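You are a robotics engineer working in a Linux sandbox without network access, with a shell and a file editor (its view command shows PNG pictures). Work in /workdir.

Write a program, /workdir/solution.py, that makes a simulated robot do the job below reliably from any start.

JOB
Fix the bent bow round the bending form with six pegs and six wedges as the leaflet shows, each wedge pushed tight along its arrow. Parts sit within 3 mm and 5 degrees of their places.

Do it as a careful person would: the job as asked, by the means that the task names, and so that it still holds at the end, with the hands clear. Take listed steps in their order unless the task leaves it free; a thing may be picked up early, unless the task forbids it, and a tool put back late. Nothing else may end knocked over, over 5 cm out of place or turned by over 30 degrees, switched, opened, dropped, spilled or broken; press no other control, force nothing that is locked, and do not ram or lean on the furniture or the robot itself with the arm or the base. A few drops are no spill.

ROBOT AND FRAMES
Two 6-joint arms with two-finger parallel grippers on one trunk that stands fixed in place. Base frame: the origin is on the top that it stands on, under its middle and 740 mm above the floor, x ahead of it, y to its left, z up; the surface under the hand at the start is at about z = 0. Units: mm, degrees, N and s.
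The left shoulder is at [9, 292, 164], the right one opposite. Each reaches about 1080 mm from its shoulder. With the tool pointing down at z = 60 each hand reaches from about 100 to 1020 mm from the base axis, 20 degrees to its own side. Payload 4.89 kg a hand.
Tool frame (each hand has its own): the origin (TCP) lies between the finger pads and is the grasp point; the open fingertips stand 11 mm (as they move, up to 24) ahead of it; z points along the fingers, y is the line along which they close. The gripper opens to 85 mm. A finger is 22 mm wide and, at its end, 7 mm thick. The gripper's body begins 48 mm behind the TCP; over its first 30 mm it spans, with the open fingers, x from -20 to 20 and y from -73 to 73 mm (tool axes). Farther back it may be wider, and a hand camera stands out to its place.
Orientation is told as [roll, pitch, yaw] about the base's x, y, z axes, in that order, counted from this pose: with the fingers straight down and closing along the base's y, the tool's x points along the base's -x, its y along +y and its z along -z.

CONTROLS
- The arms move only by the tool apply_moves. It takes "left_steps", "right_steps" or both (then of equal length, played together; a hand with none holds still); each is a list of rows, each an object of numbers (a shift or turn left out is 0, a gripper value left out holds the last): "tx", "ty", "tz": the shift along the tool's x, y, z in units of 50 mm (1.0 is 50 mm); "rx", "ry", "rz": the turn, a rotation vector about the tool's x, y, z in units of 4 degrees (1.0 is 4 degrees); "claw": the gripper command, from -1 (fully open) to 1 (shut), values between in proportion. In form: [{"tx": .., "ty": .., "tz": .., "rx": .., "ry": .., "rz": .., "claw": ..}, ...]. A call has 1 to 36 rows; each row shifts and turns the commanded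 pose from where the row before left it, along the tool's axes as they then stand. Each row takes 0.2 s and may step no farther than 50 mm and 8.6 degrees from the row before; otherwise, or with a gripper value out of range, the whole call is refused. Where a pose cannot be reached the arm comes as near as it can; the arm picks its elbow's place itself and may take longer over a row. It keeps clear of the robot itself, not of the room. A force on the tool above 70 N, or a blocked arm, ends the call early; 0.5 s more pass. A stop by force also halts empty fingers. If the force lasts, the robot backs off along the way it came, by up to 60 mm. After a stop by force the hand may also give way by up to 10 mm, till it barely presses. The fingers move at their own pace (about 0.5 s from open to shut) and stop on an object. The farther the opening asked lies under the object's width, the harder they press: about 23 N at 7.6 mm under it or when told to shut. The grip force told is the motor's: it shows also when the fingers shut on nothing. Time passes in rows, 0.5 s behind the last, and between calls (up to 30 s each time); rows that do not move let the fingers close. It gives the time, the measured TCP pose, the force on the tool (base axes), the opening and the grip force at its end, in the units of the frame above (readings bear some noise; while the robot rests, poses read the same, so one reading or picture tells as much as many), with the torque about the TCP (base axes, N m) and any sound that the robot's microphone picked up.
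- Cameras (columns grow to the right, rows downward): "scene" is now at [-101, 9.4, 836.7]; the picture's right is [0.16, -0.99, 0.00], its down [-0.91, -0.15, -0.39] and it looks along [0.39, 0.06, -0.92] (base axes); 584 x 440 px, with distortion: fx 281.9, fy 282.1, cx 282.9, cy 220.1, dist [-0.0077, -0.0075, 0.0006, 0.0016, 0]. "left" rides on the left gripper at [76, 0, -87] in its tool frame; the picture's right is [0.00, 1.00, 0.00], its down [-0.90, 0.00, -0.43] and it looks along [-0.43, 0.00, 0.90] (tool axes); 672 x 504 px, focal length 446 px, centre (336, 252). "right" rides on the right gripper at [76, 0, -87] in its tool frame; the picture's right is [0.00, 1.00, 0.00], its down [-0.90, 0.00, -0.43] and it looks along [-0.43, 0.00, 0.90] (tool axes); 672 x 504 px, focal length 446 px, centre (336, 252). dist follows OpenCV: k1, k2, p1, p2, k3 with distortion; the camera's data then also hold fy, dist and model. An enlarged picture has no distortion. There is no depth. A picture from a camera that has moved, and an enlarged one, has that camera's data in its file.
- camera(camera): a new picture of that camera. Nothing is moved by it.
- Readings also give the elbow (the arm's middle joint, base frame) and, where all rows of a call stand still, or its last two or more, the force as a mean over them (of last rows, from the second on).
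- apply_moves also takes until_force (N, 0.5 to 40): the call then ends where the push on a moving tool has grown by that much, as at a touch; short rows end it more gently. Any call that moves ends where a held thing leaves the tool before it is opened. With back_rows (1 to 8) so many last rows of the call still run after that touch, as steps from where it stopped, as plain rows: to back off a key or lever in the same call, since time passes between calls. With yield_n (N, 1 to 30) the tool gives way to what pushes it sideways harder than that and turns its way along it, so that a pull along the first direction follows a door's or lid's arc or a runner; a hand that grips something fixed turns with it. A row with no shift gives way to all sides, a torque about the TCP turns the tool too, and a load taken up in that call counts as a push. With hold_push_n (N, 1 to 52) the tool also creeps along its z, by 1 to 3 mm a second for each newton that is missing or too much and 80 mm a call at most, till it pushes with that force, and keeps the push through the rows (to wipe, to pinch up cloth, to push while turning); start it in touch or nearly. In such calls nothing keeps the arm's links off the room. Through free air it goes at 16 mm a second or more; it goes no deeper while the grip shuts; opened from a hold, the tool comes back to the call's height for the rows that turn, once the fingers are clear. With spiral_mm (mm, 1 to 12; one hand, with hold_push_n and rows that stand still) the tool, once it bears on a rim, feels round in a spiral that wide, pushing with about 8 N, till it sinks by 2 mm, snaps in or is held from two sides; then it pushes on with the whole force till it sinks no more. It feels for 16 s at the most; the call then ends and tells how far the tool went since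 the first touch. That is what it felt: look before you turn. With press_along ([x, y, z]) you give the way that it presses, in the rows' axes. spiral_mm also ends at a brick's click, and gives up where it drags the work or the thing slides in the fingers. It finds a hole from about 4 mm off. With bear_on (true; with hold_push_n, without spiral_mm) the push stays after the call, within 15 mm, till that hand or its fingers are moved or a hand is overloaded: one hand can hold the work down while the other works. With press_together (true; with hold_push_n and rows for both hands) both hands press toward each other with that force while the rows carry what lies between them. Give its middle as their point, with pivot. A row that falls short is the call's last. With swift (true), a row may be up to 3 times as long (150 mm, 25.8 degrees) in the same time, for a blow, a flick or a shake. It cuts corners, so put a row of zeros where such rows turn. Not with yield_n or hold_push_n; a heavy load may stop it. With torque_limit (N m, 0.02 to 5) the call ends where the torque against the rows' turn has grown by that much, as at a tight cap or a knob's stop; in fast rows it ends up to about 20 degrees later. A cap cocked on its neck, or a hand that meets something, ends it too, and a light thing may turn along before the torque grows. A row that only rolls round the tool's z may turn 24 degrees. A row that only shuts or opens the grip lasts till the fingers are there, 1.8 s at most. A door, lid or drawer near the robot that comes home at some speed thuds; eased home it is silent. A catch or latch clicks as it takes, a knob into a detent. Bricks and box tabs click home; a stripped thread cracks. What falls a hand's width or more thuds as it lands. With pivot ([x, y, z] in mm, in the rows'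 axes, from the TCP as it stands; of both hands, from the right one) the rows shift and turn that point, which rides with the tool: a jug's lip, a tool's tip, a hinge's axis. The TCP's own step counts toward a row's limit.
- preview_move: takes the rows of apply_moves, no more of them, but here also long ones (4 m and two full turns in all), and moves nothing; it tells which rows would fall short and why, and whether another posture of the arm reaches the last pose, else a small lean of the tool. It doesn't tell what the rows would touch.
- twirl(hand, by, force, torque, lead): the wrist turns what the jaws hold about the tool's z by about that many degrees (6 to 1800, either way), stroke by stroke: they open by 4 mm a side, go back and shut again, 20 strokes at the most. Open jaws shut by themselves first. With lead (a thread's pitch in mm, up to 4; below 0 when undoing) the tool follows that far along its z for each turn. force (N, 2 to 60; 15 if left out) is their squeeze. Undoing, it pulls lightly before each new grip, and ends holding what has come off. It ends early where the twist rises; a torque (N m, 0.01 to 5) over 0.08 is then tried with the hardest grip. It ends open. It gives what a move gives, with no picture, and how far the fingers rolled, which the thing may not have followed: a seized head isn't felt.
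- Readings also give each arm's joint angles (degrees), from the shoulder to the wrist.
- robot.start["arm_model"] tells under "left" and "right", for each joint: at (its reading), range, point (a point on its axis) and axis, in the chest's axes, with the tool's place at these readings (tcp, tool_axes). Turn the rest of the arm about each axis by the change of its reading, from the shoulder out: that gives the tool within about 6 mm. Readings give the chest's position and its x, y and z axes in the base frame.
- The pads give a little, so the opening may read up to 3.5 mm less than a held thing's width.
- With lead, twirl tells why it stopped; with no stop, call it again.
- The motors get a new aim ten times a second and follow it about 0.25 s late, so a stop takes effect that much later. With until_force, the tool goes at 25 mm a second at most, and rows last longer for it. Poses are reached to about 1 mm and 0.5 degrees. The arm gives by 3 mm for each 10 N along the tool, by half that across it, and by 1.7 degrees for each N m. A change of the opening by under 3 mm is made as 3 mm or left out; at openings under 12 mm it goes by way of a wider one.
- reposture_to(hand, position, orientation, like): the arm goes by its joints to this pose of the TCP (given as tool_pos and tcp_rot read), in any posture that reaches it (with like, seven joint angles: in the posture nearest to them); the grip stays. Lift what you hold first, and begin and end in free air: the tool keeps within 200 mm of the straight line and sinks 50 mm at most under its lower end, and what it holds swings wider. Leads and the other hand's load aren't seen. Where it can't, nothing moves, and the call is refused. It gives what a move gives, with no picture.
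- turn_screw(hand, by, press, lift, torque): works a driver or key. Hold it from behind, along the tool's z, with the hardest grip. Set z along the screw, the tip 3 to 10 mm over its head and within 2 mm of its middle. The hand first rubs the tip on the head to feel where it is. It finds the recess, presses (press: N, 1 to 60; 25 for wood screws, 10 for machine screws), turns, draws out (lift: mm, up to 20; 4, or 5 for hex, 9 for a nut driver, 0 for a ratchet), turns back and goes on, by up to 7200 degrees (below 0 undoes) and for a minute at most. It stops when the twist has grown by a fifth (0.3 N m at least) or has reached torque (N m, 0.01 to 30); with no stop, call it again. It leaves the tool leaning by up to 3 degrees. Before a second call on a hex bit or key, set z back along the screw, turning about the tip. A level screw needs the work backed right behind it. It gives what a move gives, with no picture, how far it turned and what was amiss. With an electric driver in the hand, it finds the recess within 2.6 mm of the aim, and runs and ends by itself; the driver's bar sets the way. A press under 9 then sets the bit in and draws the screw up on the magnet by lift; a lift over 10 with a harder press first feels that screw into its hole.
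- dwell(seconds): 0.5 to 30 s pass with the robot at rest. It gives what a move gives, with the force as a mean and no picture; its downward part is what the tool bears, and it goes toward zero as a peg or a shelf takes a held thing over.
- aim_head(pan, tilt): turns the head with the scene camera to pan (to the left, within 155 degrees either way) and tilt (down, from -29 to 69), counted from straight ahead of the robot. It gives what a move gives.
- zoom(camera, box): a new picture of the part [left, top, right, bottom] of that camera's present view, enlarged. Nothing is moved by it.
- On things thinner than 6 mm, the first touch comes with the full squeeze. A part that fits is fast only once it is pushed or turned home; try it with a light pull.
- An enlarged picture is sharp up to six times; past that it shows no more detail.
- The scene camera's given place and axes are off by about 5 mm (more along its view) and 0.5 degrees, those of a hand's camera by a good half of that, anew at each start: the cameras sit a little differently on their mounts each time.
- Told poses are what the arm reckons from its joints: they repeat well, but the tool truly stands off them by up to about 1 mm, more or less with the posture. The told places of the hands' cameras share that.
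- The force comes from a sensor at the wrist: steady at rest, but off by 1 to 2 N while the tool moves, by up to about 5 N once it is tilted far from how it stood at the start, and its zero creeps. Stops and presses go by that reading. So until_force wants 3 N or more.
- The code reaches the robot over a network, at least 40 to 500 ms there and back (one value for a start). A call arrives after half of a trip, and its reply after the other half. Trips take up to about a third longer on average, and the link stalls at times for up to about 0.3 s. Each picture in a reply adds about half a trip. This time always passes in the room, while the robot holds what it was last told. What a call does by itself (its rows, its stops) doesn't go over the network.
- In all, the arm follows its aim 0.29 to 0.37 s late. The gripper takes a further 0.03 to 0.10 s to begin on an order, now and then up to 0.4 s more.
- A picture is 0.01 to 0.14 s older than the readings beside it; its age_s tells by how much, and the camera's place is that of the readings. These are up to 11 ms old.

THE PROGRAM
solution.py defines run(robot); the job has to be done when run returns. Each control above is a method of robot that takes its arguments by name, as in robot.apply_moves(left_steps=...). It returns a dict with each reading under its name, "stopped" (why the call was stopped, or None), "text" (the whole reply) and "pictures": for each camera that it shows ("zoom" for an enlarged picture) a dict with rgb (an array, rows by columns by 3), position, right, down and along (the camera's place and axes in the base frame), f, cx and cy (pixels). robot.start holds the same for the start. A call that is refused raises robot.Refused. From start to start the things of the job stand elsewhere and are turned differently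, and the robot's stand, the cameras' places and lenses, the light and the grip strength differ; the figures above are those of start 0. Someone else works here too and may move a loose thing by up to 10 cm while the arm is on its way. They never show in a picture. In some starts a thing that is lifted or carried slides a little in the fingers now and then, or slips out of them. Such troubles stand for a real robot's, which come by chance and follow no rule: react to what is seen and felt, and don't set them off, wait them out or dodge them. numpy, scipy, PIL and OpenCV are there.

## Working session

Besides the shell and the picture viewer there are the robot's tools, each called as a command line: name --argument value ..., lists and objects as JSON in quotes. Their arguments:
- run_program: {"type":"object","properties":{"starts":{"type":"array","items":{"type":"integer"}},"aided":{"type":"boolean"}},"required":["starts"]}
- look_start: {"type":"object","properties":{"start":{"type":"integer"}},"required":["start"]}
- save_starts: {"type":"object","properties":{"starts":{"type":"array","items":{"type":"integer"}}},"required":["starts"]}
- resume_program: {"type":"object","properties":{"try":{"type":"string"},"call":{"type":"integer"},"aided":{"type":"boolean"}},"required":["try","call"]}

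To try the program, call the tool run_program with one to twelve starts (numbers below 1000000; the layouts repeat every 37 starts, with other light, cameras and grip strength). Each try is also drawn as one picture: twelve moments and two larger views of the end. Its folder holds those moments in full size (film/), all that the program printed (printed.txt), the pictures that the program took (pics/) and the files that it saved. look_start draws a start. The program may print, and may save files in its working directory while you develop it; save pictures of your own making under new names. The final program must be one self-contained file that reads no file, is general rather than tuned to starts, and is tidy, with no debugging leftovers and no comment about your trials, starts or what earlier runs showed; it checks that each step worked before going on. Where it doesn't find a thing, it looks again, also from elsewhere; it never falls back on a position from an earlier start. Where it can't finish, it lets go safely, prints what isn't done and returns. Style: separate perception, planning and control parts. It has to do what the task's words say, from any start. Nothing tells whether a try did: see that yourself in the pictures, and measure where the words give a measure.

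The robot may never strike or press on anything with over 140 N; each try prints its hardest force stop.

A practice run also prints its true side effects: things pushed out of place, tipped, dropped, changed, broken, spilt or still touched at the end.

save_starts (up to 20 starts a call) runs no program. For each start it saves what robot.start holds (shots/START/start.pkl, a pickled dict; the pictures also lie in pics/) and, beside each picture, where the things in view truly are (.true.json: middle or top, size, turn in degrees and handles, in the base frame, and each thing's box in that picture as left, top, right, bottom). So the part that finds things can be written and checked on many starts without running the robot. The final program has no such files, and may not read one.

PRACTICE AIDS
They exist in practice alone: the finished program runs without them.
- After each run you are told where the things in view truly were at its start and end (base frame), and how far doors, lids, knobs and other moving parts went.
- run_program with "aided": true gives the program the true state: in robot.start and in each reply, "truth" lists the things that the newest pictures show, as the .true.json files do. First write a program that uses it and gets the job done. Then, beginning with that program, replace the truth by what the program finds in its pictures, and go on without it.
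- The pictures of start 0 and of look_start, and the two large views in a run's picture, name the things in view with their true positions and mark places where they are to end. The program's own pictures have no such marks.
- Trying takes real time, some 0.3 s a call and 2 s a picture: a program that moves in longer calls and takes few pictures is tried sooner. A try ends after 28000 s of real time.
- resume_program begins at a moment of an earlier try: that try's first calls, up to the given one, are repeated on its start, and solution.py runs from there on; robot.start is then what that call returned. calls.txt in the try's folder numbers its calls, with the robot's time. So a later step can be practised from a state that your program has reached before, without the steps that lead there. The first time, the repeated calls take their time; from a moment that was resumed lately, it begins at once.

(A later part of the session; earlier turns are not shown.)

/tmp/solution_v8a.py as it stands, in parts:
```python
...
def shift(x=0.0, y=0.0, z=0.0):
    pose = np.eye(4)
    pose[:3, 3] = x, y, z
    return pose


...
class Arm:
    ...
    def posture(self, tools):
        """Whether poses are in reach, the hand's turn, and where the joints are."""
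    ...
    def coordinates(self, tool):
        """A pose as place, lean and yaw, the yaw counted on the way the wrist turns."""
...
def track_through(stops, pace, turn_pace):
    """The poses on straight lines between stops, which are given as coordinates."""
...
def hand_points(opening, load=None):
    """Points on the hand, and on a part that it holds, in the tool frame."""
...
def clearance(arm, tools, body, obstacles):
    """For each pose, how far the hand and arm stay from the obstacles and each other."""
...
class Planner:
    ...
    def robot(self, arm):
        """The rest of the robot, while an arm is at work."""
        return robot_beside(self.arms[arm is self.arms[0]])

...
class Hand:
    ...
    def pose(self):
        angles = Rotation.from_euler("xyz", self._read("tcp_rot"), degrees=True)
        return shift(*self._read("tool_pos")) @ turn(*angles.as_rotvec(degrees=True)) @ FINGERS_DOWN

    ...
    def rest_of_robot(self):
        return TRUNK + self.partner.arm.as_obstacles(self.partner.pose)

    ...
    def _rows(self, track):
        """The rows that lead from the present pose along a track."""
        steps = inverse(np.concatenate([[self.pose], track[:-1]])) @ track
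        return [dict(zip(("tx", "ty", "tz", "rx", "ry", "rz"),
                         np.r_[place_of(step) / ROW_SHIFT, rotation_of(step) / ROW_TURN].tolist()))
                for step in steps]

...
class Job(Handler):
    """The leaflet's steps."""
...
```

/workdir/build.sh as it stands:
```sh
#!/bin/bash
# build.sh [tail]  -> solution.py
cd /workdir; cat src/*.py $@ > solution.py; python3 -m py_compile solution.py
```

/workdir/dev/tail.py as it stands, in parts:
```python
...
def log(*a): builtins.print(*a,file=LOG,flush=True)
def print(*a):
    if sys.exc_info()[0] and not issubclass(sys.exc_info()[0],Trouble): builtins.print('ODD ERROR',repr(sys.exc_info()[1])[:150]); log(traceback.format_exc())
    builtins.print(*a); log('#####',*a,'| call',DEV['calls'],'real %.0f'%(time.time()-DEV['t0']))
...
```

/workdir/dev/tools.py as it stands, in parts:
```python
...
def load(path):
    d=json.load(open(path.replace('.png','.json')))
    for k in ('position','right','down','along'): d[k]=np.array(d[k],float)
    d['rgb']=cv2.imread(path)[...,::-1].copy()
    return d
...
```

run_program --starts '[377,380,381,385,386,387,388,389,390,391,396,399]'

```text
start 377: the program ran to its end; ended at 651 s after 408 calls; force stops 0; side effects: none; picture: runs/033_start377/film.png
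truly, at the start (base frame, mm): bent oak bow middle [314.0, 415.0, 10.0], turned -120.0 degrees; walnut peg middle [374.0, -215.0, 40.0], turned -72.0 degrees; cherry wedge middle [162.0, -195.0, 11.0], turned 102.0 degrees; walnut peg middle [389.0, -263.0, 40.0], turned -72.0 degrees; cherry wedge middle [315.0, -405.0, 11.0], turned -77.0 degrees; walnut peg middle [404.0, -311.0, 40.0], turned -72.0 degrees; cherry wedge middle [457.0, -406.0, 11.0], turned 30.0 degrees; walnut peg middle [422.0, -200.0, 40.0], turned -72.0 degrees; cherry wedge middle [144.0, -26.0, 11.0], turned -128.0 degrees; walnut peg middle [437.0, -248.0, 40.0], turned -72.0 degrees; cherry wedge middle [299.0, -219.0, 11.0], turned -2.0 degrees; walnut peg middle [452.0, -295.0, 40.0], turned -72.0 degrees; cherry wedge middle [583.0, -240.0, 11.0], turned -19.0 degrees; leaflet middle [643.0, 43.0, 133.0], turned -87.0 degrees; peg block middle [413.0, -255.0, 13.0], turned -72.0 degrees
truly, at the end (base frame, mm): bent oak bow middle [361.0, 45.0, 40.0], turned -90.0 degrees; walnut peg middle [476.0, 94.0, 39.0], turned -64.0 degrees; cherry wedge middle [464.0, 87.0, 41.0], turned 120.0 degrees; walnut peg middle [394.0, 171.0, 39.0], turned -64.0 degrees; cherry wedge middle [296.0, 165.0, 41.0], turned -173.0 degrees; walnut peg middle [476.0, -3.0, 39.0], turned -59.0 degrees; cherry wedge middle [464.0, 3.0, 41.0], turned -119.0 degrees; walnut peg middle [294.0, 178.0, 39.0], turned -74.0 degrees; cherry wedge middle [295.0, -74.0, 41.0], turned 173.0 degrees; walnut peg middle [294.0, -88.0, 39.0], turned -44.0 degrees; cherry wedge middle [392.0, 158.0, 41.0], turned 168.0 degrees; walnut peg middle [394.0, -81.0, 39.0], turned -59.0 degrees; cherry wedge middle [391.0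, -68.0, 41.0], turned -168.0 degrees
done: find the parts
done: lay the bow
done: set the left crown peg
done: set the left leg peg
done: set the left shoulder peg
done: set the right crown peg
done: set the right leg peg
done: set the right shoulder peg
done: drive the left crown wedge
done: drive the left leg wedge
done: drive the left shoulder wedge
done: check the left wedges
done: drive the right crown wedge
done: drive the right leg wedge
done: drive the right shoulder wedge
done: check all wedges

start 380: the program ran to its end; ended at 934 s after 544 calls; force stops 0; side effects: none; picture: runs/033_start380/film.png
truly, at the start (base frame, mm): bent oak bow middle [321.0, 478.0, 10.0], turned -139.0 degrees; walnut peg middle [389.0, -143.0, 40.0], turned -111.0 degrees; cherry wedge middle [251.0, -160.0, 11.0], turned 62.0 degrees; walnut peg middle [371.0, -189.0, 40.0], turned -111.0 degrees; cherry wedge middle [527.0, -226.0, 11.0], turned 16.0 degrees; walnut peg middle [352.0, -236.0, 40.0], turned -111.0 degrees; cherry wedge middle [255.0, -361.0, 11.0], turned 73.0 degrees; walnut peg middle [435.0, -161.0, 40.0], turned -111.0 degrees; cherry wedge middle [128.0, -132.0, 11.0], turned 118.0 degrees; walnut peg middle [417.0, -208.0, 40.0], turned -111.0 degrees; cherry wedge middle [263.0, -246.0, 11.0], turned 44.0 degrees; walnut peg middle [399.0, -254.0, 40.0], turned -111.0 degrees; cherry wedge middle [366.0, -388.0, 11.0], turned 2.0 degrees; leaflet middle [597.0, 102.0, 133.0], turned -89.0 degrees; peg block middle [394.0, -199.0, 13.0], turned -111.0 degrees
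truly, at the end (base frame, mm): bent oak bow middle [311.0, 95.0, 40.0], turned -90.0 degrees; walnut peg middle [426.0, 47.0, 39.0], turned -117.0 degrees; cherry wedge middle [341.0, -18.0, 41.0], turned -167.0 degrees; walnut peg middle [344.0, 221.0, 39.0], turned -122.0 degrees; cherry wedge middle [414.0, 53.0, 41.0], turned -118.0 degrees; walnut peg middle [426.0, 144.0, 39.0], turned -120.0 degrees; cherry wedge middle [245.0, -24.0, 41.0], turned 173.0 degrees; walnut peg middle [344.0, -31.0, 39.0], turned -116.0 degrees; cherry wedge middle [414.0, 138.0, 41.0], turned 117.0 degrees; walnut peg middle [244.0, -38.0, 39.0], turned -103.0 degrees; cherry wedge middle [341.0, 208.0, 41.0], turned 169.0 degrees; walnut peg middle [244.0, 228.0, 39.0], turned -123.0 degrees; cherry wedge middle [246.0, 215.0, 41.0], turned -173.0 degrees
done: find the parts
done: lay the bow
done: set the left crown peg
done: set the left leg peg
done: set the left shoulder peg
done: set the right crown peg
done: set the right leg peg
done: set the right shoulder peg
done: drive the left crown wedge
drive the left leg wedge: the wedge slipped from the hand
drive the left leg wedge: the wedge slipped from the hand
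done: drive the left leg wedge
done: drive the left shoulder wedge
done: check the left wedges
done: drive the right crown wedge
done: drive the right leg wedge
done: drive the right shoulder wedge
done: check all wedges

start 381: the program ran to its end; ended at 1338 s after 690 calls; force stops 0; side effects: none; picture: runs/033_start381/film.png
truly, at the start (base frame, mm): bent oak bow middle [406.0, 432.0, 10.0], turned 148.0 degrees; walnut peg middle [436.0, -186.0, 40.0], turned -96.0 degrees; cherry wedge middle [235.0, -317.0, 11.0], turned 74.0 degrees; walnut peg middle [430.0, -235.0, 40.0], turned -96.0 degrees; cherry wedge middle [290.0, -174.0, 11.0], turned -170.0 degrees; walnut peg middle [425.0, -285.0, 40.0], turned -96.0 degrees; cherry wedge middle [521.0, -370.0, 11.0], turned -10.0 degrees; walnut peg middle [486.0, -191.0, 40.0], turned -96.0 degrees; cherry wedge middle [286.0, -236.0, 11.0], turned 57.0 degrees; walnut peg middle [480.0, -241.0, 40.0], turned -96.0 degrees; cherry wedge middle [583.0, -262.0, 11.0], turned 59.0 degrees; walnut peg middle [474.0, -291.0, 40.0], turned -96.0 degrees; cherry wedge middle [176.0, -173.0, 11.0], turned -158.0 degrees; leaflet middle [641.0, 45.0, 133.0], turned -90.0 degrees; peg block middle [455.0, -238.0, 13.0], turned -96.0 degrees
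truly, at the end (base frame, mm): bent oak bow middle [361.0, 45.0, 40.0], turned -90.0 degrees; walnut peg middle [476.0, -4.0, 39.0], turned -85.0 degrees; cherry wedge middle [464.0, 2.0, 41.0], turned -117.0 degrees; walnut peg middle [394.0, 171.0, 39.0], turned -91.0 degrees; cherry wedge middle [391.0, 158.0, 41.0], turned 168.0 degrees; walnut peg middle [476.0, 94.0, 39.0], turned -93.0 degrees; cherry wedge middle [294.0, -74.0, 41.0], turned 173.0 degrees; walnut peg middle [394.0, -81.0, 39.0], turned -90.0 degrees; cherry wedge middle [464.0, 88.0, 41.0], turned 118.0 degrees; walnut peg middle [294.0, -88.0, 39.0], turned -73.0 degrees; cherry wedge middle [582.0, -211.0, 30.0], turned -107.0 degrees; walnut peg middle [294.0, 178.0, 39.0], turned -98.0 degrees; cherry wedge middle [296.0, 165.0, 41.0], turned -173.0 degrees
done: find the parts
lay the bow: the bow slipped from the hand
done: lay the bow
done: set the left crown peg
done: set the left leg peg
done: set the left shoulder peg
done: set the right crown peg
done: set the right leg peg
done: set the right shoulder peg
done: drive the left crown wedge
done: drive the left leg wedge
done: drive the left shoulder wedge
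done: check the left wedges
drive the right crown wedge: the wedge slipped from the hand
drive the right crown wedge: the wedge slipped from the hand
done: drive the right crown wedge
drive the right leg wedge: the wedge slipped from the hand
done: drive the right leg wedge
drive the right shoulder wedge: no wedge can be reached
drive the right shoulder wedge: no wedge can be reached
drive the right shoulder wedge: no wedge can be reached
drive the right shoulder wedge: no wedge can be reached
drive the right shoulder wedge: no wedge can be reached
drive the right shoulder wedge: no wedge can be reached
drive the right shoulder wedge: no wedge can be reached
drive the right shoulder wedge: no wedge can be reached
NOT DONE: drive the right shoulder wedge
NOT DONE: check all wedges

start 385: the program ran to its end; ended at 829 s after 412 calls; force stops 0; side effects: none; picture: runs/033_start385/film.png
truly, at the start (base frame, mm): bent oak bow middle [326.0, 449.0, 10.0], turned 46.0 degrees; walnut peg middle [530.0, -222.0, 40.0], turned -99.0 degrees; cherry wedge middle [176.0, -117.0, 11.0], turned -79.0 degrees; walnut peg middle [523.0, -271.0, 40.0], turned -99.0 degrees; cherry wedge middle [272.0, -219.0, 11.0], turned -120.0 degrees; walnut peg middle [515.0, -321.0, 40.0], turned -99.0 degrees; cherry wedge middle [285.0, -320.0, 11.0], turned 139.0 degrees; walnut peg middle [580.0, -229.0, 40.0], turned -99.0 degrees; cherry wedge middle [143.0, -204.0, 11.0], turned 88.0 degrees; walnut peg middle [572.0, -279.0, 40.0], turned -99.0 degrees; cherry wedge middle [365.0, -382.0, 11.0], turned -58.0 degrees; walnut peg middle [565.0, -328.0, 40.0], turned -99.0 degrees; cherry wedge middle [439.0, -205.0, 11.0], turned 146.0 degrees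; leaflet middle [643.0, 51.0, 133.0], turned -89.0 degrees; peg block middle [547.0, -275.0, 13.0], turned -99.0 degrees
truly, at the end (base frame, mm): bent oak bow middle [361.0, 45.0, 40.0], turned -90.0 degrees; walnut peg middle [476.0, -3.0, 39.0], turned -86.0 degrees; cherry wedge middle [464.0, 3.0, 41.0], turned -117.0 degrees; walnut peg middle [394.0, 171.0, 39.0], turned -92.0 degrees; cherry wedge middle [296.0, 165.0, 41.0], turned -173.0 degrees; walnut peg middle [476.0, 94.0, 39.0], turned -90.0 degrees; cherry wedge middle [391.0, 158.0, 41.0], turned 169.0 degrees; walnut peg middle [394.0, -81.0, 39.0], turned -87.0 degrees; cherry wedge middle [464.0, 88.0, 41.0], turned 118.0 degrees; walnut peg middle [294.0, -88.0, 39.0], turned -74.0 degrees; cherry wedge middle [295.0, -74.0, 41.0], turned 173.0 degrees; walnut peg middle [294.0, 178.0, 39.0], turned -97.0 degrees; cherry wedge middle [391.0, -68.0, 41.0], turned -169.0 degrees
done: find the parts
done: lay the bow
done: set the left crown peg
done: set the left leg peg
done: set the left shoulder peg
done: set the right crown peg
done: set the right leg peg
done: set the right shoulder peg
done: drive the left crown wedge
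done: drive the left leg wedge
done: drive the left shoulder wedge
done: check the left wedges
done: drive the right crown wedge
done: drive the right leg wedge
done: drive the right shoulder wedge
done: check all wedges

start 386: the program ran to its end; ended at 780 s after 305 calls; force stops 0; side effects: none; picture: runs/033_start386/film.png
truly, at the start (base frame, mm): bent oak bow middle [260.0, 467.0, 10.0], turned -178.0 degrees; walnut peg middle [383.0, -156.0, 40.0], turned -101.0 degrees; cherry wedge middle [214.0, -113.0, 11.0], turned -10.0 degrees; walnut peg middle [374.0, -205.0, 40.0], turned -101.0 degrees; walnut peg middle [364.0, -254.0, 40.0], turned -101.0 degrees; cherry wedge middle [286.0, -171.0, 11.0], turned -3.0 degrees; walnut peg middle [432.0, -166.0, 40.0], turned -101.0 degrees; cherry wedge middle [495.0, -246.0, 11.0], turned -111.0 degrees; walnut peg middle [423.0, -215.0, 40.0], turned -101.0 degrees; cherry wedge middle [516.0, -366.0, 11.0], turned -139.0 degrees; walnut peg middle [413.0, -264.0, 40.0], turned -101.0 degrees; cherry wedge middle [150.0, -163.0, 11.0], turned 180.0 degrees; leaflet middle [626.0, 101.0, 133.0], turned -90.0 degrees; peg block middle [398.0, -210.0, 13.0], turned -101.0 degrees
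truly, at the end (base frame, mm): bent oak bow middle [238.0, 323.0, 29.0], turned -91.0 degrees; walnut peg middle [383.0, -156.0, 40.0], turned -101.0 degrees; cherry wedge middle [214.0, -113.0, 11.0], turned -10.0 degrees; walnut peg middle [374.0, -205.0, 40.0], turned -101.0 degrees; cherry wedge middle [131.0, -276.0, 11.0], turned 124.0 degrees; walnut peg middle [364.0, -254.0, 40.0], turned -101.0 degrees; cherry wedge middle [286.0, -171.0, 11.0], turned -3.0 degrees; walnut peg middle [432.0, -166.0, 40.0], turned -101.0 degrees; cherry wedge middle [495.0, -246.0, 11.0], turned -111.0 degrees; walnut peg middle [423.0, -215.0, 40.0], turned -101.0 degrees; cherry wedge middle [516.0, -366.0, 11.0], turned -139.0 degrees; walnut peg middle [413.0, -264.0, 40.0], turned -101.0 degrees; cherry wedge middle [150.0, -163.0, 11.0], turned 180.0 degrees
done: find the parts
lay the bow: the bow slipped from the hand
lay the bow: no bow can be reached
lay the bow: no bow can be reached
lay the bow: no bow can be reached
lay the bow: no bow can be reached
lay the bow: no bow can be reached
lay the bow: no bow can be reached
lay the bow: no bow can be reached
NOT DONE: lay the bow
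NOT DONE: set the left crown peg
NOT DONE: set the left leg peg
NOT DONE: set the left shoulder peg
NOT DONE: set the right crown peg
NOT DONE: set the right leg peg
NOT DONE: set the right shoulder peg
NOT DONE: drive the left crown wedge
NOT DONE: drive the left leg wedge
NOT DONE: drive the left shoulder wedge
NOT DONE: check the left wedges
NOT DONE: drive the right crown wedge
NOT DONE: drive the right leg wedge
NOT DONE: drive the right shoulder wedge
NOT DONE: check all wedges

start 387: the program ran to its end; ended at 743 s after 452 calls; force stops 0; side effects: none; picture: runs/033_start387/film.png
truly, at the start (base frame, mm): bent oak bow middle [276.0, 312.0, 10.0], turned -51.0 degrees; walnut peg middle [487.0, -318.0, 40.0], turned -104.0 degrees; cherry wedge middle [338.0, -566.0, 11.0], turned 39.0 degrees; walnut peg middle [475.0, -366.0, 40.0], turned -104.0 degrees; walnut peg middle [463.0, -415.0, 40.0], turned -104.0 degrees; cherry wedge middle [177.0, -174.0, 11.0], turned 109.0 degrees; walnut peg middle [535.0, -330.0, 40.0], turned -104.0 degrees; cherry wedge middle [414.0, -512.0, 11.0], turned -129.0 degrees; walnut peg middle [523.0, -378.0, 40.0], turned -104.0 degrees; cherry wedge middle [286.0, -284.0, 11.0], turned 141.0 degrees; walnut peg middle [511.0, -427.0, 40.0], turned -104.0 degrees; cherry wedge middle [342.0, -344.0, 11.0], turned 164.0 degrees; leaflet middle [641.0, -64.0, 133.0], turned -91.0 degrees; peg block middle [499.0, -372.0, 13.0], turned -104.0 degrees
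truly, at the end (base frame, mm): bent oak bow middle [361.0, -55.0, 40.0], turned -90.0 degrees; walnut peg middle [394.0, 71.0, 39.0], turned -92.0 degrees; cherry wedge middle [295.0, -174.0, 41.0], turned 173.0 degrees; walnut peg middle [476.0, -6.0, 39.0], turned -91.0 degrees; cherry wedge middle [391.0, -168.0, 41.0], turned -168.0 degrees; walnut peg middle [294.0, 78.0, 39.0], turned -98.0 degrees; cherry wedge middle [464.0, -97.0, 41.0], turned -118.0 degrees; walnut peg middle [394.0, -181.0, 39.0], turned -87.0 degrees; cherry wedge middle [391.0, 58.0, 41.0], turned 169.0 degrees; walnut peg middle [476.0, -103.0, 39.0], turned -83.0 degrees; cherry wedge middle [464.0, -12.0, 41.0], turned 117.0 degrees; walnut peg middle [294.0, -188.0, 39.0], turned -73.0 degrees; cherry wedge middle [296.0, 65.0, 41.0], turned -173.0 degrees
done: find the parts
done: lay the bow
done: set the left crown peg
done: set the left leg peg
done: set the left shoulder peg
done: set the right crown peg
done: set the right leg peg
done: set the right shoulder peg
done: drive the left crown wedge
done: drive the left leg wedge
done: drive the left shoulder wedge
done: check the left wedges
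done: drive the right crown wedge
done: drive the right leg wedge
done: drive the right shoulder wedge
done: check all wedges

start 388: the program ran to its end; ended at 786 s after 457 calls; force stops 0; side effects: none; picture: runs/033_start388/film.png
truly, at the start (base frame, mm): bent oak bow middle [312.0, 332.0, 10.0], turned 77.0 degrees; walnut peg middle [474.0, -264.0, 40.0], turned -112.0 degrees; walnut peg middle [455.0, -310.0, 40.0], turned -112.0 degrees; cherry wedge middle [273.0, -343.0, 11.0], turned 22.0 degrees; walnut peg middle [436.0, -357.0, 40.0], turned -112.0 degrees; cherry wedge middle [114.0, -181.0, 11.0], turned 58.0 degrees; walnut peg middle [520.0, -283.0, 40.0], turned -112.0 degrees; cherry wedge middle [336.0, -249.0, 11.0], turned 103.0 degrees; walnut peg middle [501.0, -329.0, 40.0], turned -112.0 degrees; cherry wedge middle [229.0, -291.0, 11.0], turned -14.0 degrees; walnut peg middle [483.0, -375.0, 40.0], turned -112.0 degrees; cherry wedge middle [195.0, -219.0, 11.0], turned -149.0 degrees; leaflet middle [590.0, -2.0, 133.0], turned -90.0 degrees; peg block middle [478.0, -320.0, 13.0], turned -112.0 degrees
truly, at the end (base frame, mm): bent oak bow middle [311.0, -5.0, 40.0], turned -90.0 degrees; walnut peg middle [426.0, -53.0, 39.0], turned -117.0 degrees; cherry wedge middle [341.0, -118.0, 41.0], turned -167.0 degrees; walnut peg middle [344.0, 121.0, 39.0], turned -121.0 degrees; cherry wedge middle [414.0, 38.0, 41.0], turned 118.0 degrees; walnut peg middle [426.0, 44.0, 39.0], turned -121.0 degrees; cherry wedge middle [341.0, 108.0, 41.0], turned 169.0 degrees; walnut peg middle [344.0, -131.0, 39.0], turned -117.0 degrees; cherry wedge middle [246.0, 115.0, 41.0], turned -173.0 degrees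; walnut peg middle [244.0, -138.0, 39.0], turned -113.0 degrees; cherry wedge middle [414.0, -47.0, 41.0], turned -118.0 degrees; walnut peg middle [244.0, 128.0, 39.0], turned -134.0 degrees; cherry wedge middle [245.0, -124.0, 41.0], turned 173.0 degrees
done: find the parts
done: lay the bow
done: set the left crown peg
done: set the left leg peg
done: set the left shoulder peg
done: set the right crown peg
done: set the right leg peg
done: set the right shoulder peg
done: drive the left crown wedge
done: drive the left leg wedge
done: drive the left shoulder wedge
done: check the left wedges
done: drive the right crown wedge
done: drive the right leg wedge
done: drive the right shoulder wedge
done: check all wedges

start 389: the program ran to its end; ended at 618 s after 346 calls; force stops 0; side effects: none; picture: runs/033_start389/film.png
truly, at the start (base frame, mm): bent oak bow middle [339.0, 335.0, 10.0], turned 106.0 degrees; walnut peg middle [318.0, -268.0, 40.0], turned -103.0 degrees; walnut peg middle [307.0, -317.0, 40.0], turned -103.0 degrees; cherry wedge middle [88.0, -208.0, 11.0], turned 54.0 degrees; walnut peg middle [296.0, -366.0, 40.0], turned -103.0 degrees; cherry wedge middle [376.0, -470.0, 11.0], turned -148.0 degrees; walnut peg middle [367.0, -280.0, 40.0], turned -103.0 degrees; walnut peg middle [356.0, -328.0, 40.0], turned -103.0 degrees; cherry wedge middle [86.0, -86.0, 11.0], turned 18.0 degrees; walnut peg middle [344.0, -377.0, 40.0], turned -103.0 degrees; cherry wedge middle [624.0, -319.0, 11.0], turned 43.0 degrees; leaflet middle [591.0, -5.0, 133.0], turned -90.0 degrees; peg block middle [331.0, -323.0, 13.0], turned -103.0 degrees
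truly, at the end (base frame, mm): bent oak bow middle [312.0, -5.0, 40.0], turned -90.0 degrees; cherry wedge middle [249.0, -484.0, 11.0], turned 79.0 degrees; walnut peg middle [344.0, -131.0, 39.0], turned -90.0 degrees; cherry wedge middle [147.0, -332.0, 11.0], turned 124.0 degrees; walnut peg middle [244.0, -138.0, 39.0], turned -90.0 degrees; cherry wedge middle [86.0, -86.0, 11.0], turned 18.0 degrees; peg block middle [331.0, -323.0, 13.0], turned -103.0 degrees
done: find the parts
done: lay the bow
done: set the left crown peg
done: set the left leg peg
done: set the left shoulder peg
done: set the right crown peg
done: set the right leg peg
done: set the right shoulder peg
done: drive the left crown wedge
done: drive the left leg wedge
done: drive the left shoulder wedge
done: check the left wedges
drive the right crown wedge: the left hand fell short
drive the right crown wedge: the left hand fell short
drive the right crown wedge: the left hand fell short
drive the right crown wedge: the left hand fell short
drive the right crown wedge: the left hand fell short
drive the right crown wedge: the left hand fell short
drive the right crown wedge: the left hand fell short
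drive the right crown wedge: the left hand fell short
withdraw: the left hand fell short
withdraw: the left hand fell short
withdraw: the left hand fell short
NOT DONE: drive the right crown wedge
NOT DONE: drive the right leg wedge
NOT DONE: drive the right shoulder wedge
NOT DONE: check all wedges

start 390: the program ran to its end; ended at 1119 s after 569 calls; force stops 0; side effects: none; picture: runs/033_start390/film.png
truly, at the start (base frame, mm): bent oak bow middle [408.0, 396.0, 10.0], turned -162.0 degrees; walnut peg middle [404.0, -245.0, 40.0], turned -99.0 degrees; cherry wedge middle [309.0, -195.0, 11.0], turned 177.0 degrees; walnut peg middle [396.0, -294.0, 40.0], turned -99.0 degrees; cherry wedge middle [222.0, -254.0, 11.0], turned -179.0 degrees; walnut peg middle [389.0, -344.0, 40.0], turned -99.0 degrees; cherry wedge middle [123.0, -35.0, 11.0], turned 14.0 degrees; walnut peg middle [453.0, -252.0, 40.0], turned -99.0 degrees; cherry wedge middle [503.0, -435.0, 11.0], turned -12.0 degrees; walnut peg middle [446.0, -302.0, 40.0], turned -99.0 degrees; cherry wedge middle [235.0, -366.0, 11.0], turned 143.0 degrees; walnut peg middle [438.0, -351.0, 40.0], turned -99.0 degrees; cherry wedge middle [520.0, -350.0, 11.0], turned -57.0 degrees; leaflet middle [633.0, 21.0, 133.0], turned -92.0 degrees; peg block middle [421.0, -298.0, 13.0], turned -99.0 degrees
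truly, at the end (base frame, mm): bent oak bow middle [361.0, 45.0, 40.0], turned -90.0 degrees; walnut peg middle [476.0, -4.0, 39.0], turned -84.0 degrees; cherry wedge middle [295.0, -75.0, 41.0], turned 173.0 degrees; walnut peg middle [394.0, 171.0, 39.0], turned -91.0 degrees; cherry wedge middle [296.0, 165.0, 41.0], turned -173.0 degrees; walnut peg middle [476.0, 94.0, 39.0], turned -93.0 degrees; cherry wedge middle [391.0, -68.0, 41.0], turned -168.0 degrees; walnut peg middle [394.0, -81.0, 39.0], turned -86.0 degrees; cherry wedge middle [464.0, 2.0, 41.0], turned -118.0 degrees; walnut peg middle [294.0, -88.0, 39.0], turned -79.0 degrees; cherry wedge middle [391.0, 158.0, 41.0], turned 168.0 degrees; walnut peg middle [294.0, 178.0, 39.0], turned -99.0 degrees; cherry wedge middle [464.0, 88.0, 41.0], turned 117.0 degrees
done: find the parts
done: lay the bow
done: set the left crown peg
done: set the left leg peg
done: set the left shoulder peg
done: set the right crown peg
done: set the right leg peg
done: set the right shoulder peg
drive the left crown wedge: the wedge slipped from the hand
done: drive the left crown wedge
done: drive the left leg wedge
done: drive the left shoulder wedge
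done: check the left wedges
done: drive the right crown wedge
drive the right leg wedge: the wedge slipped from the hand
drive the right leg wedge: the wedge slipped from the hand
done: drive the right leg wedge
done: drive the right shoulder wedge
done: check all wedges

start 391: the program ran to its end; ended at 856 s after 502 calls; force stops 0; side effects: none; picture: runs/033_start391/film.png
truly, at the start (base frame, mm): bent oak bow middle [359.0, 375.0, 10.0], turned 11.0 degrees; walnut peg middle [438.0, -182.0, 40.0], turned -88.0 degrees; cherry wedge middle [90.0, -91.0, 11.0], turned 63.0 degrees; walnut peg middle [440.0, -232.0, 40.0], turned -88.0 degrees; cherry wedge middle [313.0, -384.0, 11.0], turned 57.0 degrees; walnut peg middle [441.0, -282.0, 40.0], turned -88.0 degrees; walnut peg middle [488.0, -180.0, 40.0], turned -88.0 degrees; cherry wedge middle [448.0, -455.0, 11.0], turned -63.0 degrees; walnut peg middle [490.0, -230.0, 40.0], turned -88.0 degrees; cherry wedge middle [581.0, -335.0, 11.0], turned -80.0 degrees; walnut peg middle [491.0, -280.0, 40.0], turned -88.0 degrees; cherry wedge middle [298.0, -240.0, 11.0], turned -77.0 degrees; leaflet middle [647.0, 17.0, 133.0], turned -91.0 degrees; peg block middle [465.0, -231.0, 13.0], turned -88.0 degrees
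truly, at the end (base frame, mm): bent oak bow middle [361.0, 45.0, 40.0], turned -90.0 degrees; walnut peg middle [476.0, -4.0, 39.0], turned -86.0 degrees; cherry wedge middle [464.0, 3.0, 41.0], turned -117.0 degrees; walnut peg middle [394.0, 171.0, 39.0], turned -92.0 degrees; cherry wedge middle [464.0, 88.0, 41.0], turned 118.0 degrees; walnut peg middle [476.0, 94.0, 39.0], turned -94.0 degrees; cherry wedge middle [391.0, -68.0, 41.0], turned -168.0 degrees; walnut peg middle [394.0, -81.0, 39.0], turned -88.0 degrees; cherry wedge middle [391.0, 158.0, 41.0], turned 170.0 degrees; walnut peg middle [294.0, -88.0, 39.0], turned -81.0 degrees; cherry wedge middle [295.0, -74.0, 41.0], turned 173.0 degrees; walnut peg middle [294.0, 178.0, 39.0], turned -96.0 degrees; cherry wedge middle [296.0, 165.0, 41.0], turned -173.0 degrees
done: find the parts
done: lay the bow
done: set the left crown peg
done: set the left leg peg
done: set the left shoulder peg
done: set the right crown peg
done: set the right leg peg
done: set the right shoulder peg
done: drive the left crown wedge
done: drive the left leg wedge
done: drive the left shoulder wedge
done: check the left wedges
drive the right crown wedge: the wedge slipped from the hand
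done: drive the right crown wedge
done: drive the right leg wedge
done: drive the right shoulder wedge
done: check all wedges

start 396: the program ran to its end; ended at 777 s after 416 calls; force stops 0; side effects: none; picture: runs/033_start396/film.png
truly, at the start (base frame, mm): bent oak bow middle [298.0, 418.0, 10.0], turned 169.0 degrees; walnut peg middle [478.0, -241.0, 40.0], turned -91.0 degrees; cherry wedge middle [321.0, -187.0, 11.0], turned 164.0 degrees; walnut peg middle [477.0, -291.0, 40.0], turned -91.0 degrees; cherry wedge middle [389.0, -259.0, 11.0], turned 86.0 degrees; walnut peg middle [476.0, -341.0, 40.0], turned -91.0 degrees; cherry wedge middle [455.0, -432.0, 11.0], turned 154.0 degrees; walnut peg middle [528.0, -242.0, 40.0], turned -91.0 degrees; walnut peg middle [527.0, -292.0, 40.0], turned -91.0 degrees; cherry wedge middle [165.0, -213.0, 11.0], turned -21.0 degrees; walnut peg middle [526.0, -342.0, 40.0], turned -91.0 degrees; leaflet middle [647.0, 95.0, 133.0], turned -90.0 degrees; peg block middle [502.0, -292.0, 13.0], turned -91.0 degrees
truly, at the end (base frame, mm): bent oak bow middle [361.0, 45.0, 40.0], turned -90.0 degrees; walnut peg middle [294.0, 178.0, 39.0], turned -96.0 degrees; cherry wedge middle [464.0, 88.0, 41.0], turned 119.0 degrees; walnut peg middle [476.0, 94.0, 39.0], turned -92.0 degrees; cherry wedge middle [296.0, 165.0, 41.0], turned -173.0 degrees; walnut peg middle [394.0, 171.0, 39.0], turned -91.0 degrees; cherry wedge middle [391.0, 158.0, 41.0], turned 169.0 degrees; walnut peg middle [476.0, -3.0, 39.0], turned -87.0 degrees; cherry wedge middle [295.0, -74.0, 41.0], turned 173.0 degrees; walnut peg middle [294.0, -88.0, 39.0], turned -75.0 degrees; cherry wedge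 middle [464.0, 3.0, 41.0], turned -118.0 degrees; walnut peg middle [394.0, -81.0, 39.0], turned -86.0 degrees; cherry wedge middle [391.0, -68.0, 41.0], turned -167.0 degrees
done: find the parts
done: lay the bow
done: set the left crown peg
done: set the left leg peg
done: set the left shoulder peg
done: set the right crown peg
done: set the right leg peg
done: set the right shoulder peg
done: drive the left crown wedge
done: drive the left leg wedge
done: drive the left shoulder wedge
done: check the left wedges
done: drive the right crown wedge
done: drive the right leg wedge
done: drive the right shoulder wedge
done: check all wedges

start 399: the program ran to its end; ended at 812 s after 426 calls; force stops 0; side effects: none; picture: runs/033_start399/film.png
truly, at the start (base frame, mm): bent oak bow middle [279.0, 260.0, 10.0], turned -170.0 degrees; walnut peg middle [505.0, -322.0, 40.0], turned -92.0 degrees; cherry wedge middle [389.0, -430.0, 11.0], turned -129.0 degrees; walnut peg middle [503.0, -372.0, 40.0], turned -92.0 degrees; cherry wedge middle [353.0, -328.0, 11.0], turned 127.0 degrees; walnut peg middle [501.0, -422.0, 40.0], turned -92.0 degrees; cherry wedge middle [347.0, -519.0, 11.0], turned 125.0 degrees; walnut peg middle [555.0, -324.0, 40.0], turned -92.0 degrees; cherry wedge middle [123.0, -191.0, 11.0], turned -178.0 degrees; walnut peg middle [553.0, -374.0, 40.0], turned -92.0 degrees; cherry wedge middle [426.0, -544.0, 11.0], turned 26.0 degrees; walnut peg middle [551.0, -424.0, 40.0], turned -92.0 degrees; leaflet middle [640.0, -6.0, 133.0], turned -90.0 degrees; peg block middle [528.0, -373.0, 13.0], turned -92.0 degrees
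truly, at the end (base frame, mm): bent oak bow middle [361.0, -55.0, 40.0], turned -90.0 degrees; walnut peg middle [476.0, -6.0, 39.0], turned -93.0 degrees; cherry wedge middle [391.0, 58.0, 41.0], turned 168.0 degrees; walnut peg middle [394.0, 71.0, 39.0], turned -93.0 degrees; cherry wedge middle [464.0, -12.0, 41.0], turned 118.0 degrees; walnut peg middle [476.0, -104.0, 39.0], turned -85.0 degrees; cherry wedge middle [464.0, -98.0, 41.0], turned -117.0 degrees; walnut peg middle [294.0, 78.0, 39.0], turned -93.0 degrees; cherry wedge middle [296.0, 65.0, 41.0], turned -173.0 degrees; walnut peg middle [294.0, -188.0, 39.0], turned -84.0 degrees; cherry wedge middle [295.0, -174.0, 41.0], turned 173.0 degrees; walnut peg middle [394.0, -181.0, 39.0], turned -87.0 degrees; cherry wedge middle [391.0, -168.0, 41.0], turned -168.0 degrees
done: find the parts
done: lay the bow
done: set the left crown peg
done: set the left leg peg
done: set the left shoulder peg
done: set the right crown peg
done: set the right leg peg
done: set the right shoulder peg
done: drive the left crown wedge
done: drive the left leg wedge
done: drive the left shoulder wedge
done: check the left wedges
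done: drive the right crown wedge
done: drive the right leg wedge
done: drive the right shoulder wedge
done: check all wedges
```

```bash
cd /workdir; head -3 runs/033_start389/calls.txt | cut -c1-300; sed -n 322,346p runs/033_start389/calls.txt | cut -c1-260; ls runs/033_start389/pics | tail -4
```

```text
1 1.3 s apply_moves
2 2.8 s apply_moves
3 3.0 s preview_move
322 587.7 s apply_moves
323 587.8 s camera
324 588.2 s preview_move
325 591.3 s apply_moves
326 591.4 s camera
327 591.8 s preview_move
328 593.7 s apply_moves
329 593.8 s camera
330 595.3 s preview_move
331 595.4 s preview_move
332 595.5 s preview_move
333 595.6 s preview_move
334 603.1 s apply_moves
335 603.3 s camera
336 607.8 s apply_moves
337 609.3 s apply_moves
338 610.3 s apply_moves
339 611.2 s apply_moves
340 612.1 s apply_moves
341 613.0 s apply_moves
342 613.9 s apply_moves
343 614.8 s apply_moves
344 615.7 s apply_moves
345 616.6 s apply_moves
346 617.5 s apply_moves
372_left.json
372_left.png
378_left.json
378_left.png
```

View /workdir/runs/033_start389/film.png

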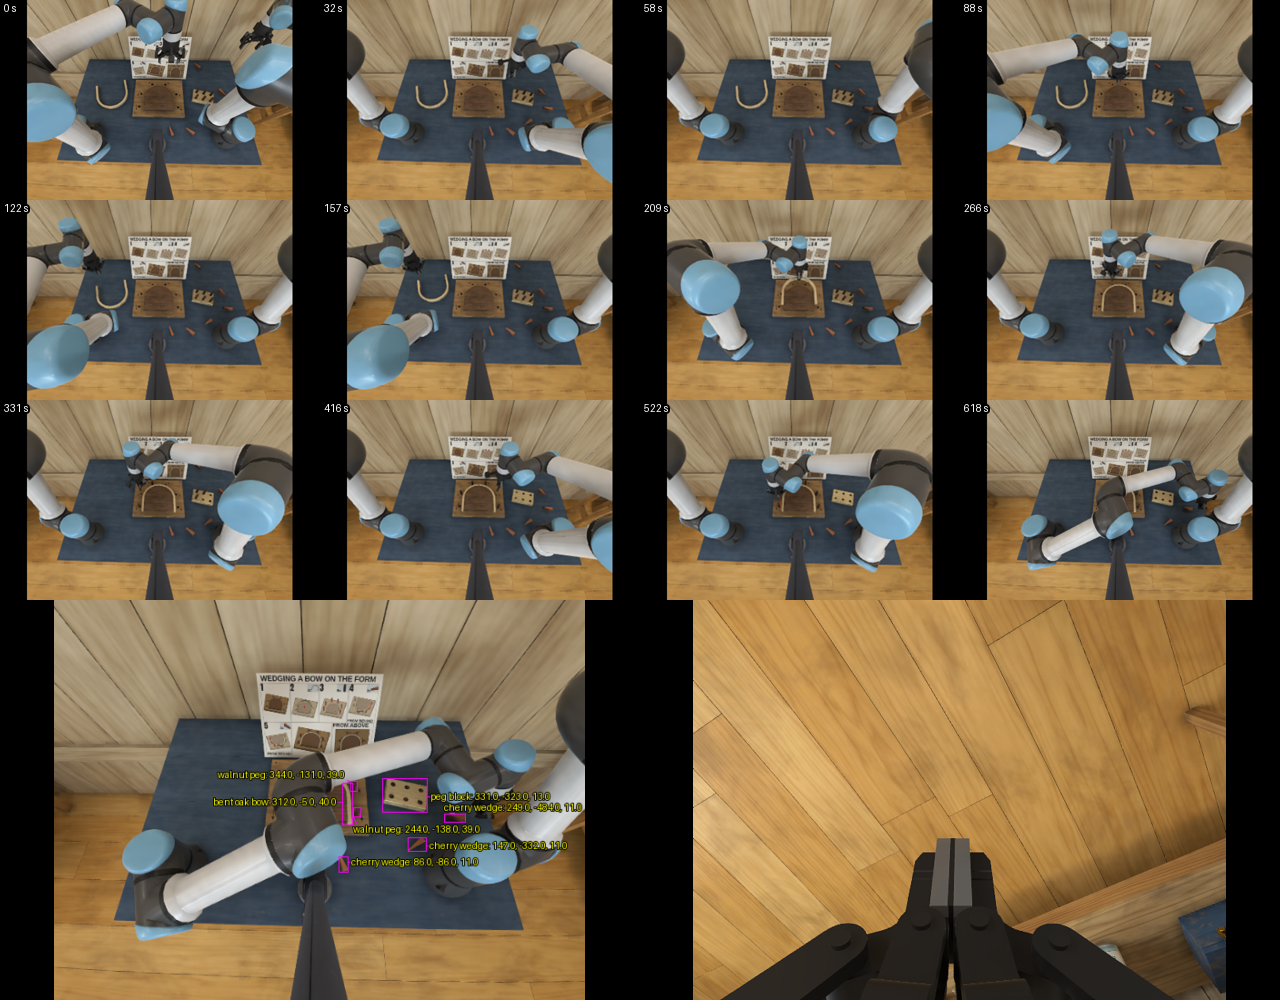

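View /workdir/runs/033_start386/film.png

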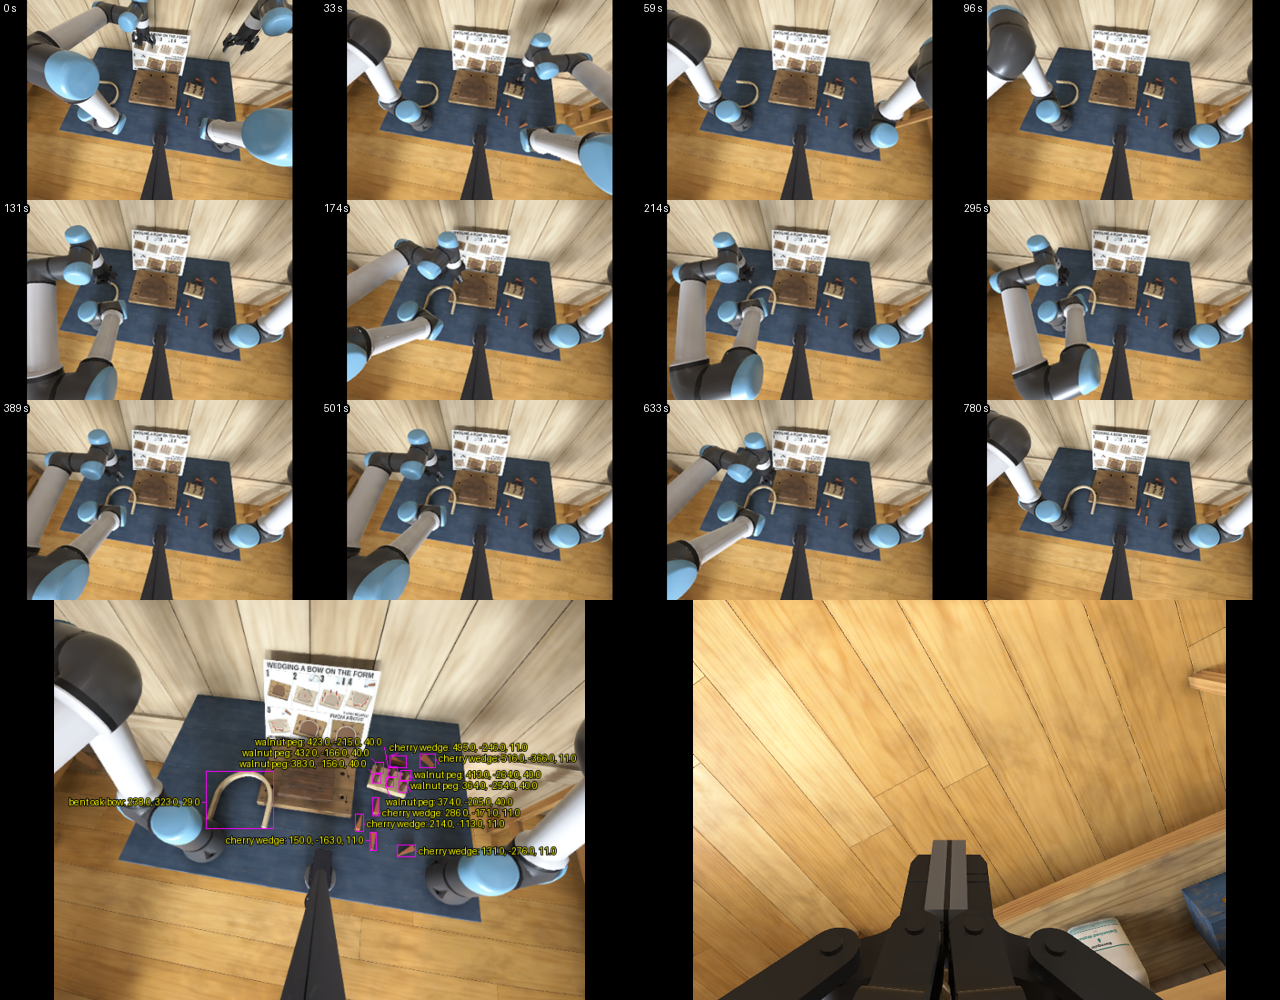

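```bash
cd /workdir && cat > dev/x_probe.py <<'E'

def main(robot):
    r=robot.start
    print(r['text'][:1500])
    r=robot.preview_move(left_steps=[{'tz':-0.4}]*3); print(r['text'][:600])
    r=robot.apply_moves(left_steps=[{'tz':-0.4}]*3); print(r['text'][:700])
E
./build.sh dev/tail.py dev/x_probe.py; cat runs/033_start389/pics/378_left.json | head -c 600
```

```text
{"position": [252.3, -399.3, 180.6], "right": [0.9977, -0.0679, -0.0024], "down": [-0.05, -0.7565, 0.652], "along": [-0.0461, -0.6504, -0.7582], "f": 446.0, "cx": 336.0, "cy": 252.0, "age_s": 0.021}
```

resume_program --try "033_start389" --call 336 --aided true

```text
start 389: the program ran to its end; ended at 609 s after 2 calls; force stops 0; side effects: none; picture: runs/034_start389/film.png
truly, at the start (base frame, mm): bent oak bow middle [339.0, 335.0, 10.0], turned 106.0 degrees; walnut peg middle [318.0, -268.0, 40.0], turned -103.0 degrees; walnut peg middle [307.0, -317.0, 40.0], turned -103.0 degrees; cherry wedge middle [88.0, -208.0, 11.0], turned 54.0 degrees; walnut peg middle [296.0, -366.0, 40.0], turned -103.0 degrees; cherry wedge middle [376.0, -470.0, 11.0], turned -148.0 degrees; walnut peg middle [367.0, -280.0, 40.0], turned -103.0 degrees; walnut peg middle [356.0, -328.0, 40.0], turned -103.0 degrees; cherry wedge middle [86.0, -86.0, 11.0], turned 18.0 degrees; walnut peg middle [344.0, -377.0, 40.0], turned -103.0 degrees; cherry wedge middle [624.0, -319.0, 11.0], turned 43.0 degrees; leaflet middle [591.0, -5.0, 133.0], turned -90.0 degrees; peg block middle [331.0, -323.0, 13.0], turned -103.0 degrees
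truly, at the end (base frame, mm): bent oak bow middle [312.0, -5.0, 40.0], turned -90.0 degrees; walnut peg middle [426.0, -53.0, 39.0], turned -90.0 degrees; cherry wedge middle [249.0, -484.0, 11.0], turned 79.0 degrees; walnut peg middle [344.0, -131.0, 39.0], turned -90.0 degrees; cherry wedge middle [147.0, -332.0, 11.0], turned 124.0 degrees; walnut peg middle [244.0, -138.0, 39.0], turned -90.0 degrees; cherry wedge middle [86.0, -86.0, 11.0], turned 18.0 degrees; cherry wedge middle [245.0, 115.0, 41.0], turned -173.0 degrees; peg block middle [331.0, -323.0, 13.0], turned -103.0 degrees
t: 607.8
left_tool_pos: [243.9, -508.7, 41.4]
left_tcp_rot: [0.3, -15.1, -95.0]
left_ft_force: [0.3, -1.0, -1.0]
left_ft_torque: [0.08, 0.05, -0.02]
left_gripper_width: 32.0
left_gripper_force: 0.1
left_joint angles: [69.1, 67.8, 0.0, 32.9, 114.5, 83.8, -25.1]
left_elbow: [193.9, 50.1, 324.2]
left hand out of reach, approached as far as the arm can: row 18 (row 18: the arm would meet the robot's body; short by 5.0 mm and 0.0 degrees)
right_tool_pos: [-232.7, -664.8, 338.3]
right_tcp_rot: [0.1, 0.1, -119.9]
right_ft_force: [-0.4, 0.3, 0.1]
right_ft_torque: [-0.03, -0.08, -0.01]
right_gripper_width: 0.0
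right_gripper_force: 17.7
right_joint angles: [-160.6, -18.4, 0.0, 106.4, 88.0, 90.0, -40.8]
right_elbow: [188.9, -382.0, 567.0]
left joints allow a turn about the tool's z of: [150.0, -80.0]
chest position: [0.1, 0.1, 164.0]
chest axes: [[1.0, 0.0, 0.0], [0.0, 1.0, 0.0], [0.0, 0.0, 1.0]]
head pan, tilt: [1.4, 64.2]
every row is in reach
t: 609.2
left_tool_pos: [244.7, -493.3, 98.8]
left_tcp_rot: [0.3, -15.1, -95.0]
left_ft_force: [-0.1, -0.5, -0.9]
left_ft_torque: [0.03, -0.02, -0.02]
left_gripper_width: 32.0
left_gripper_force: 0.1
left_joint angles: [68.6, 62.1, 0.0, 35.8, 111.6, 83.7, -25.5]
left_elbow: [190.0, 68.2, 362.9]
right_tool_pos: [-232.7, -664.7, 338.3]
right_tcp_rot: [0.1, 0.1, -119.9]
right_ft_force: [-0.4, 0.3, 0.2]
right_ft_torque: [-0.02, -0.07, -0.01]
right_gripper_width: 0.0
right_gripper_force: 17.4
right_joint angles: [-160.6, -18.4, 0.0, 106.4, 88.0, 90.0, -40.8]
right_elbow: [188.9, -382.0, 567.0]
left joints allow a turn about the tool's z of: [120.0, -20.0]
chest position: [0.1, 0.1, 164.0]
chest a
```

```bash
cd /workdir && cat > dev/x_probe.py <<'E'

def main(robot):
    s0=pickle.load(open('/workdir/shots/19/start.pkl','rb'))
    robot.start=dict(robot.start,arm_model=s0['arm_model'],pictures=s0['pictures'])
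    job=Job(robot); h=job.hands[0]
    def pv(name,*goals,pace=10):
        tr=track_through([h.arm.coordinates(p) for p in (h.pose,*goals)],pace,8)
        r=robot.preview_move(left_steps=h._rows(tr)); print(name,len(tr),'|',r['text'][:330],'|',{k:v for k,v in r.items() if k not in('text','truth')})
    pv('down20',shift(z=-20)@h.pose,pace=5)
    pv('down20 one',shift(z=-20)@h.pose,pace=30)
    pv('down5',shift(z=-5)@h.pose,pace=30)
    pv('up',shift(z=80)@h.pose,pace=20)
    pv('back',h.pose@shift(z=-80),pace=20)
    tools=h.pose[None]; body=hand_points(32)
    for k,o in enumerate(h.rest_of_robot()): print(k,round(float(clearance(h.arm,tools,body,[o])[0]),1),end='; ')
    print(); print(np.array(h.arm.posture(h.pose)[2]).round()); print(np.array(h.partner.arm.posture(h.partner.pose)[2]).round())
E
./build.sh dev/tail.py dev/x_probe.py
```

```text
(no output)
```

resume_program --try "033_start389" --call 336

```text
start 389: the program ran to its end; ended at 608 s after 5 calls; force stops 0; side effects: none; picture: runs/035_start389/film.png
truly, at the start (base frame, mm): bent oak bow middle [339.0, 335.0, 10.0], turned 106.0 degrees; walnut peg middle [318.0, -268.0, 40.0], turned -103.0 degrees; walnut peg middle [307.0, -317.0, 40.0], turned -103.0 degrees; cherry wedge middle [88.0, -208.0, 11.0], turned 54.0 degrees; walnut peg middle [296.0, -366.0, 40.0], turned -103.0 degrees; cherry wedge middle [376.0, -470.0, 11.0], turned -148.0 degrees; walnut peg middle [367.0, -280.0, 40.0], turned -103.0 degrees; walnut peg middle [356.0, -328.0, 40.0], turned -103.0 degrees; cherry wedge middle [86.0, -86.0, 11.0], turned 18.0 degrees; walnut peg middle [344.0, -377.0, 40.0], turned -103.0 degrees; cherry wedge middle [624.0, -319.0, 11.0], turned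 43.0 degrees; leaflet middle [591.0, -5.0, 133.0], turned -90.0 degrees; peg block middle [331.0, -323.0, 13.0], turned -103.0 degrees
truly, at the end (base frame, mm): bent oak bow middle [312.0, -5.0, 40.0], turned -90.0 degrees; cherry wedge middle [249.0, -484.0, 11.0], turned 79.0 degrees; cherry wedge middle [147.0, -332.0, 11.0], turned 124.0 degrees; walnut peg middle [244.0, -138.0, 39.0], turned -90.0 degrees; cherry wedge middle [86.0, -86.0, 11.0], turned 18.0 degrees; peg block middle [331.0, -323.0, 13.0], turned -103.0 degrees
down20 4 | every row is in reach | {'stopped': None, 'every row is in reach': '', 'pictures': {}}
down20 one 1 | every row is in reach | {'stopped': None, 'every row is in reach': '', 'pictures': {}}
down5 1 | every row is in reach | {'stopped': None, 'every row is in reach': '', 'pictures': {}}
up 4 | left hand would fall short: row 4 (row 4: the arm would meet the other arm; short by 20.0 mm and 0.0 degrees; no clear posture reaches the last pose from here; it does with the tool turned by [-15.0, 1.0, 0.0] degrees about the base axes) | {'stopped': None, 'left hand would fall short': 'row 4 (row 4: the arm would meet the other arm; short by 20.0 mm and 0.0 degrees; no clear posture reaches the last pose from here; it does with the tool turned by [-15.0, 1.0, 0.0] degrees about the base axes)', 'pictures': {}}
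back 4 | every row is in reach | {'stopped': None, 'every row is in reach': '', 'pictures': {}}
ODD ERROR TypeError("print() got an unexpected keyword argument 'end'")
CRASH TypeError("print() got an unexpected keyword argument 'end'")
```

```bash
cd /workdir && sed -i 's/^def print(\*a):$/def print(*a,**k):/' dev/tail.py && ./build.sh dev/tail.py && cat >> solution.py <<'E'
_p0=print
def print(*a):
    if str(a[0]).startswith(('done','NOT')): log('#####',*a,'| call',DEV['calls'])
    else: _p0(*a)
ATTEMPTS=4
E
```

```text
(no output)
```

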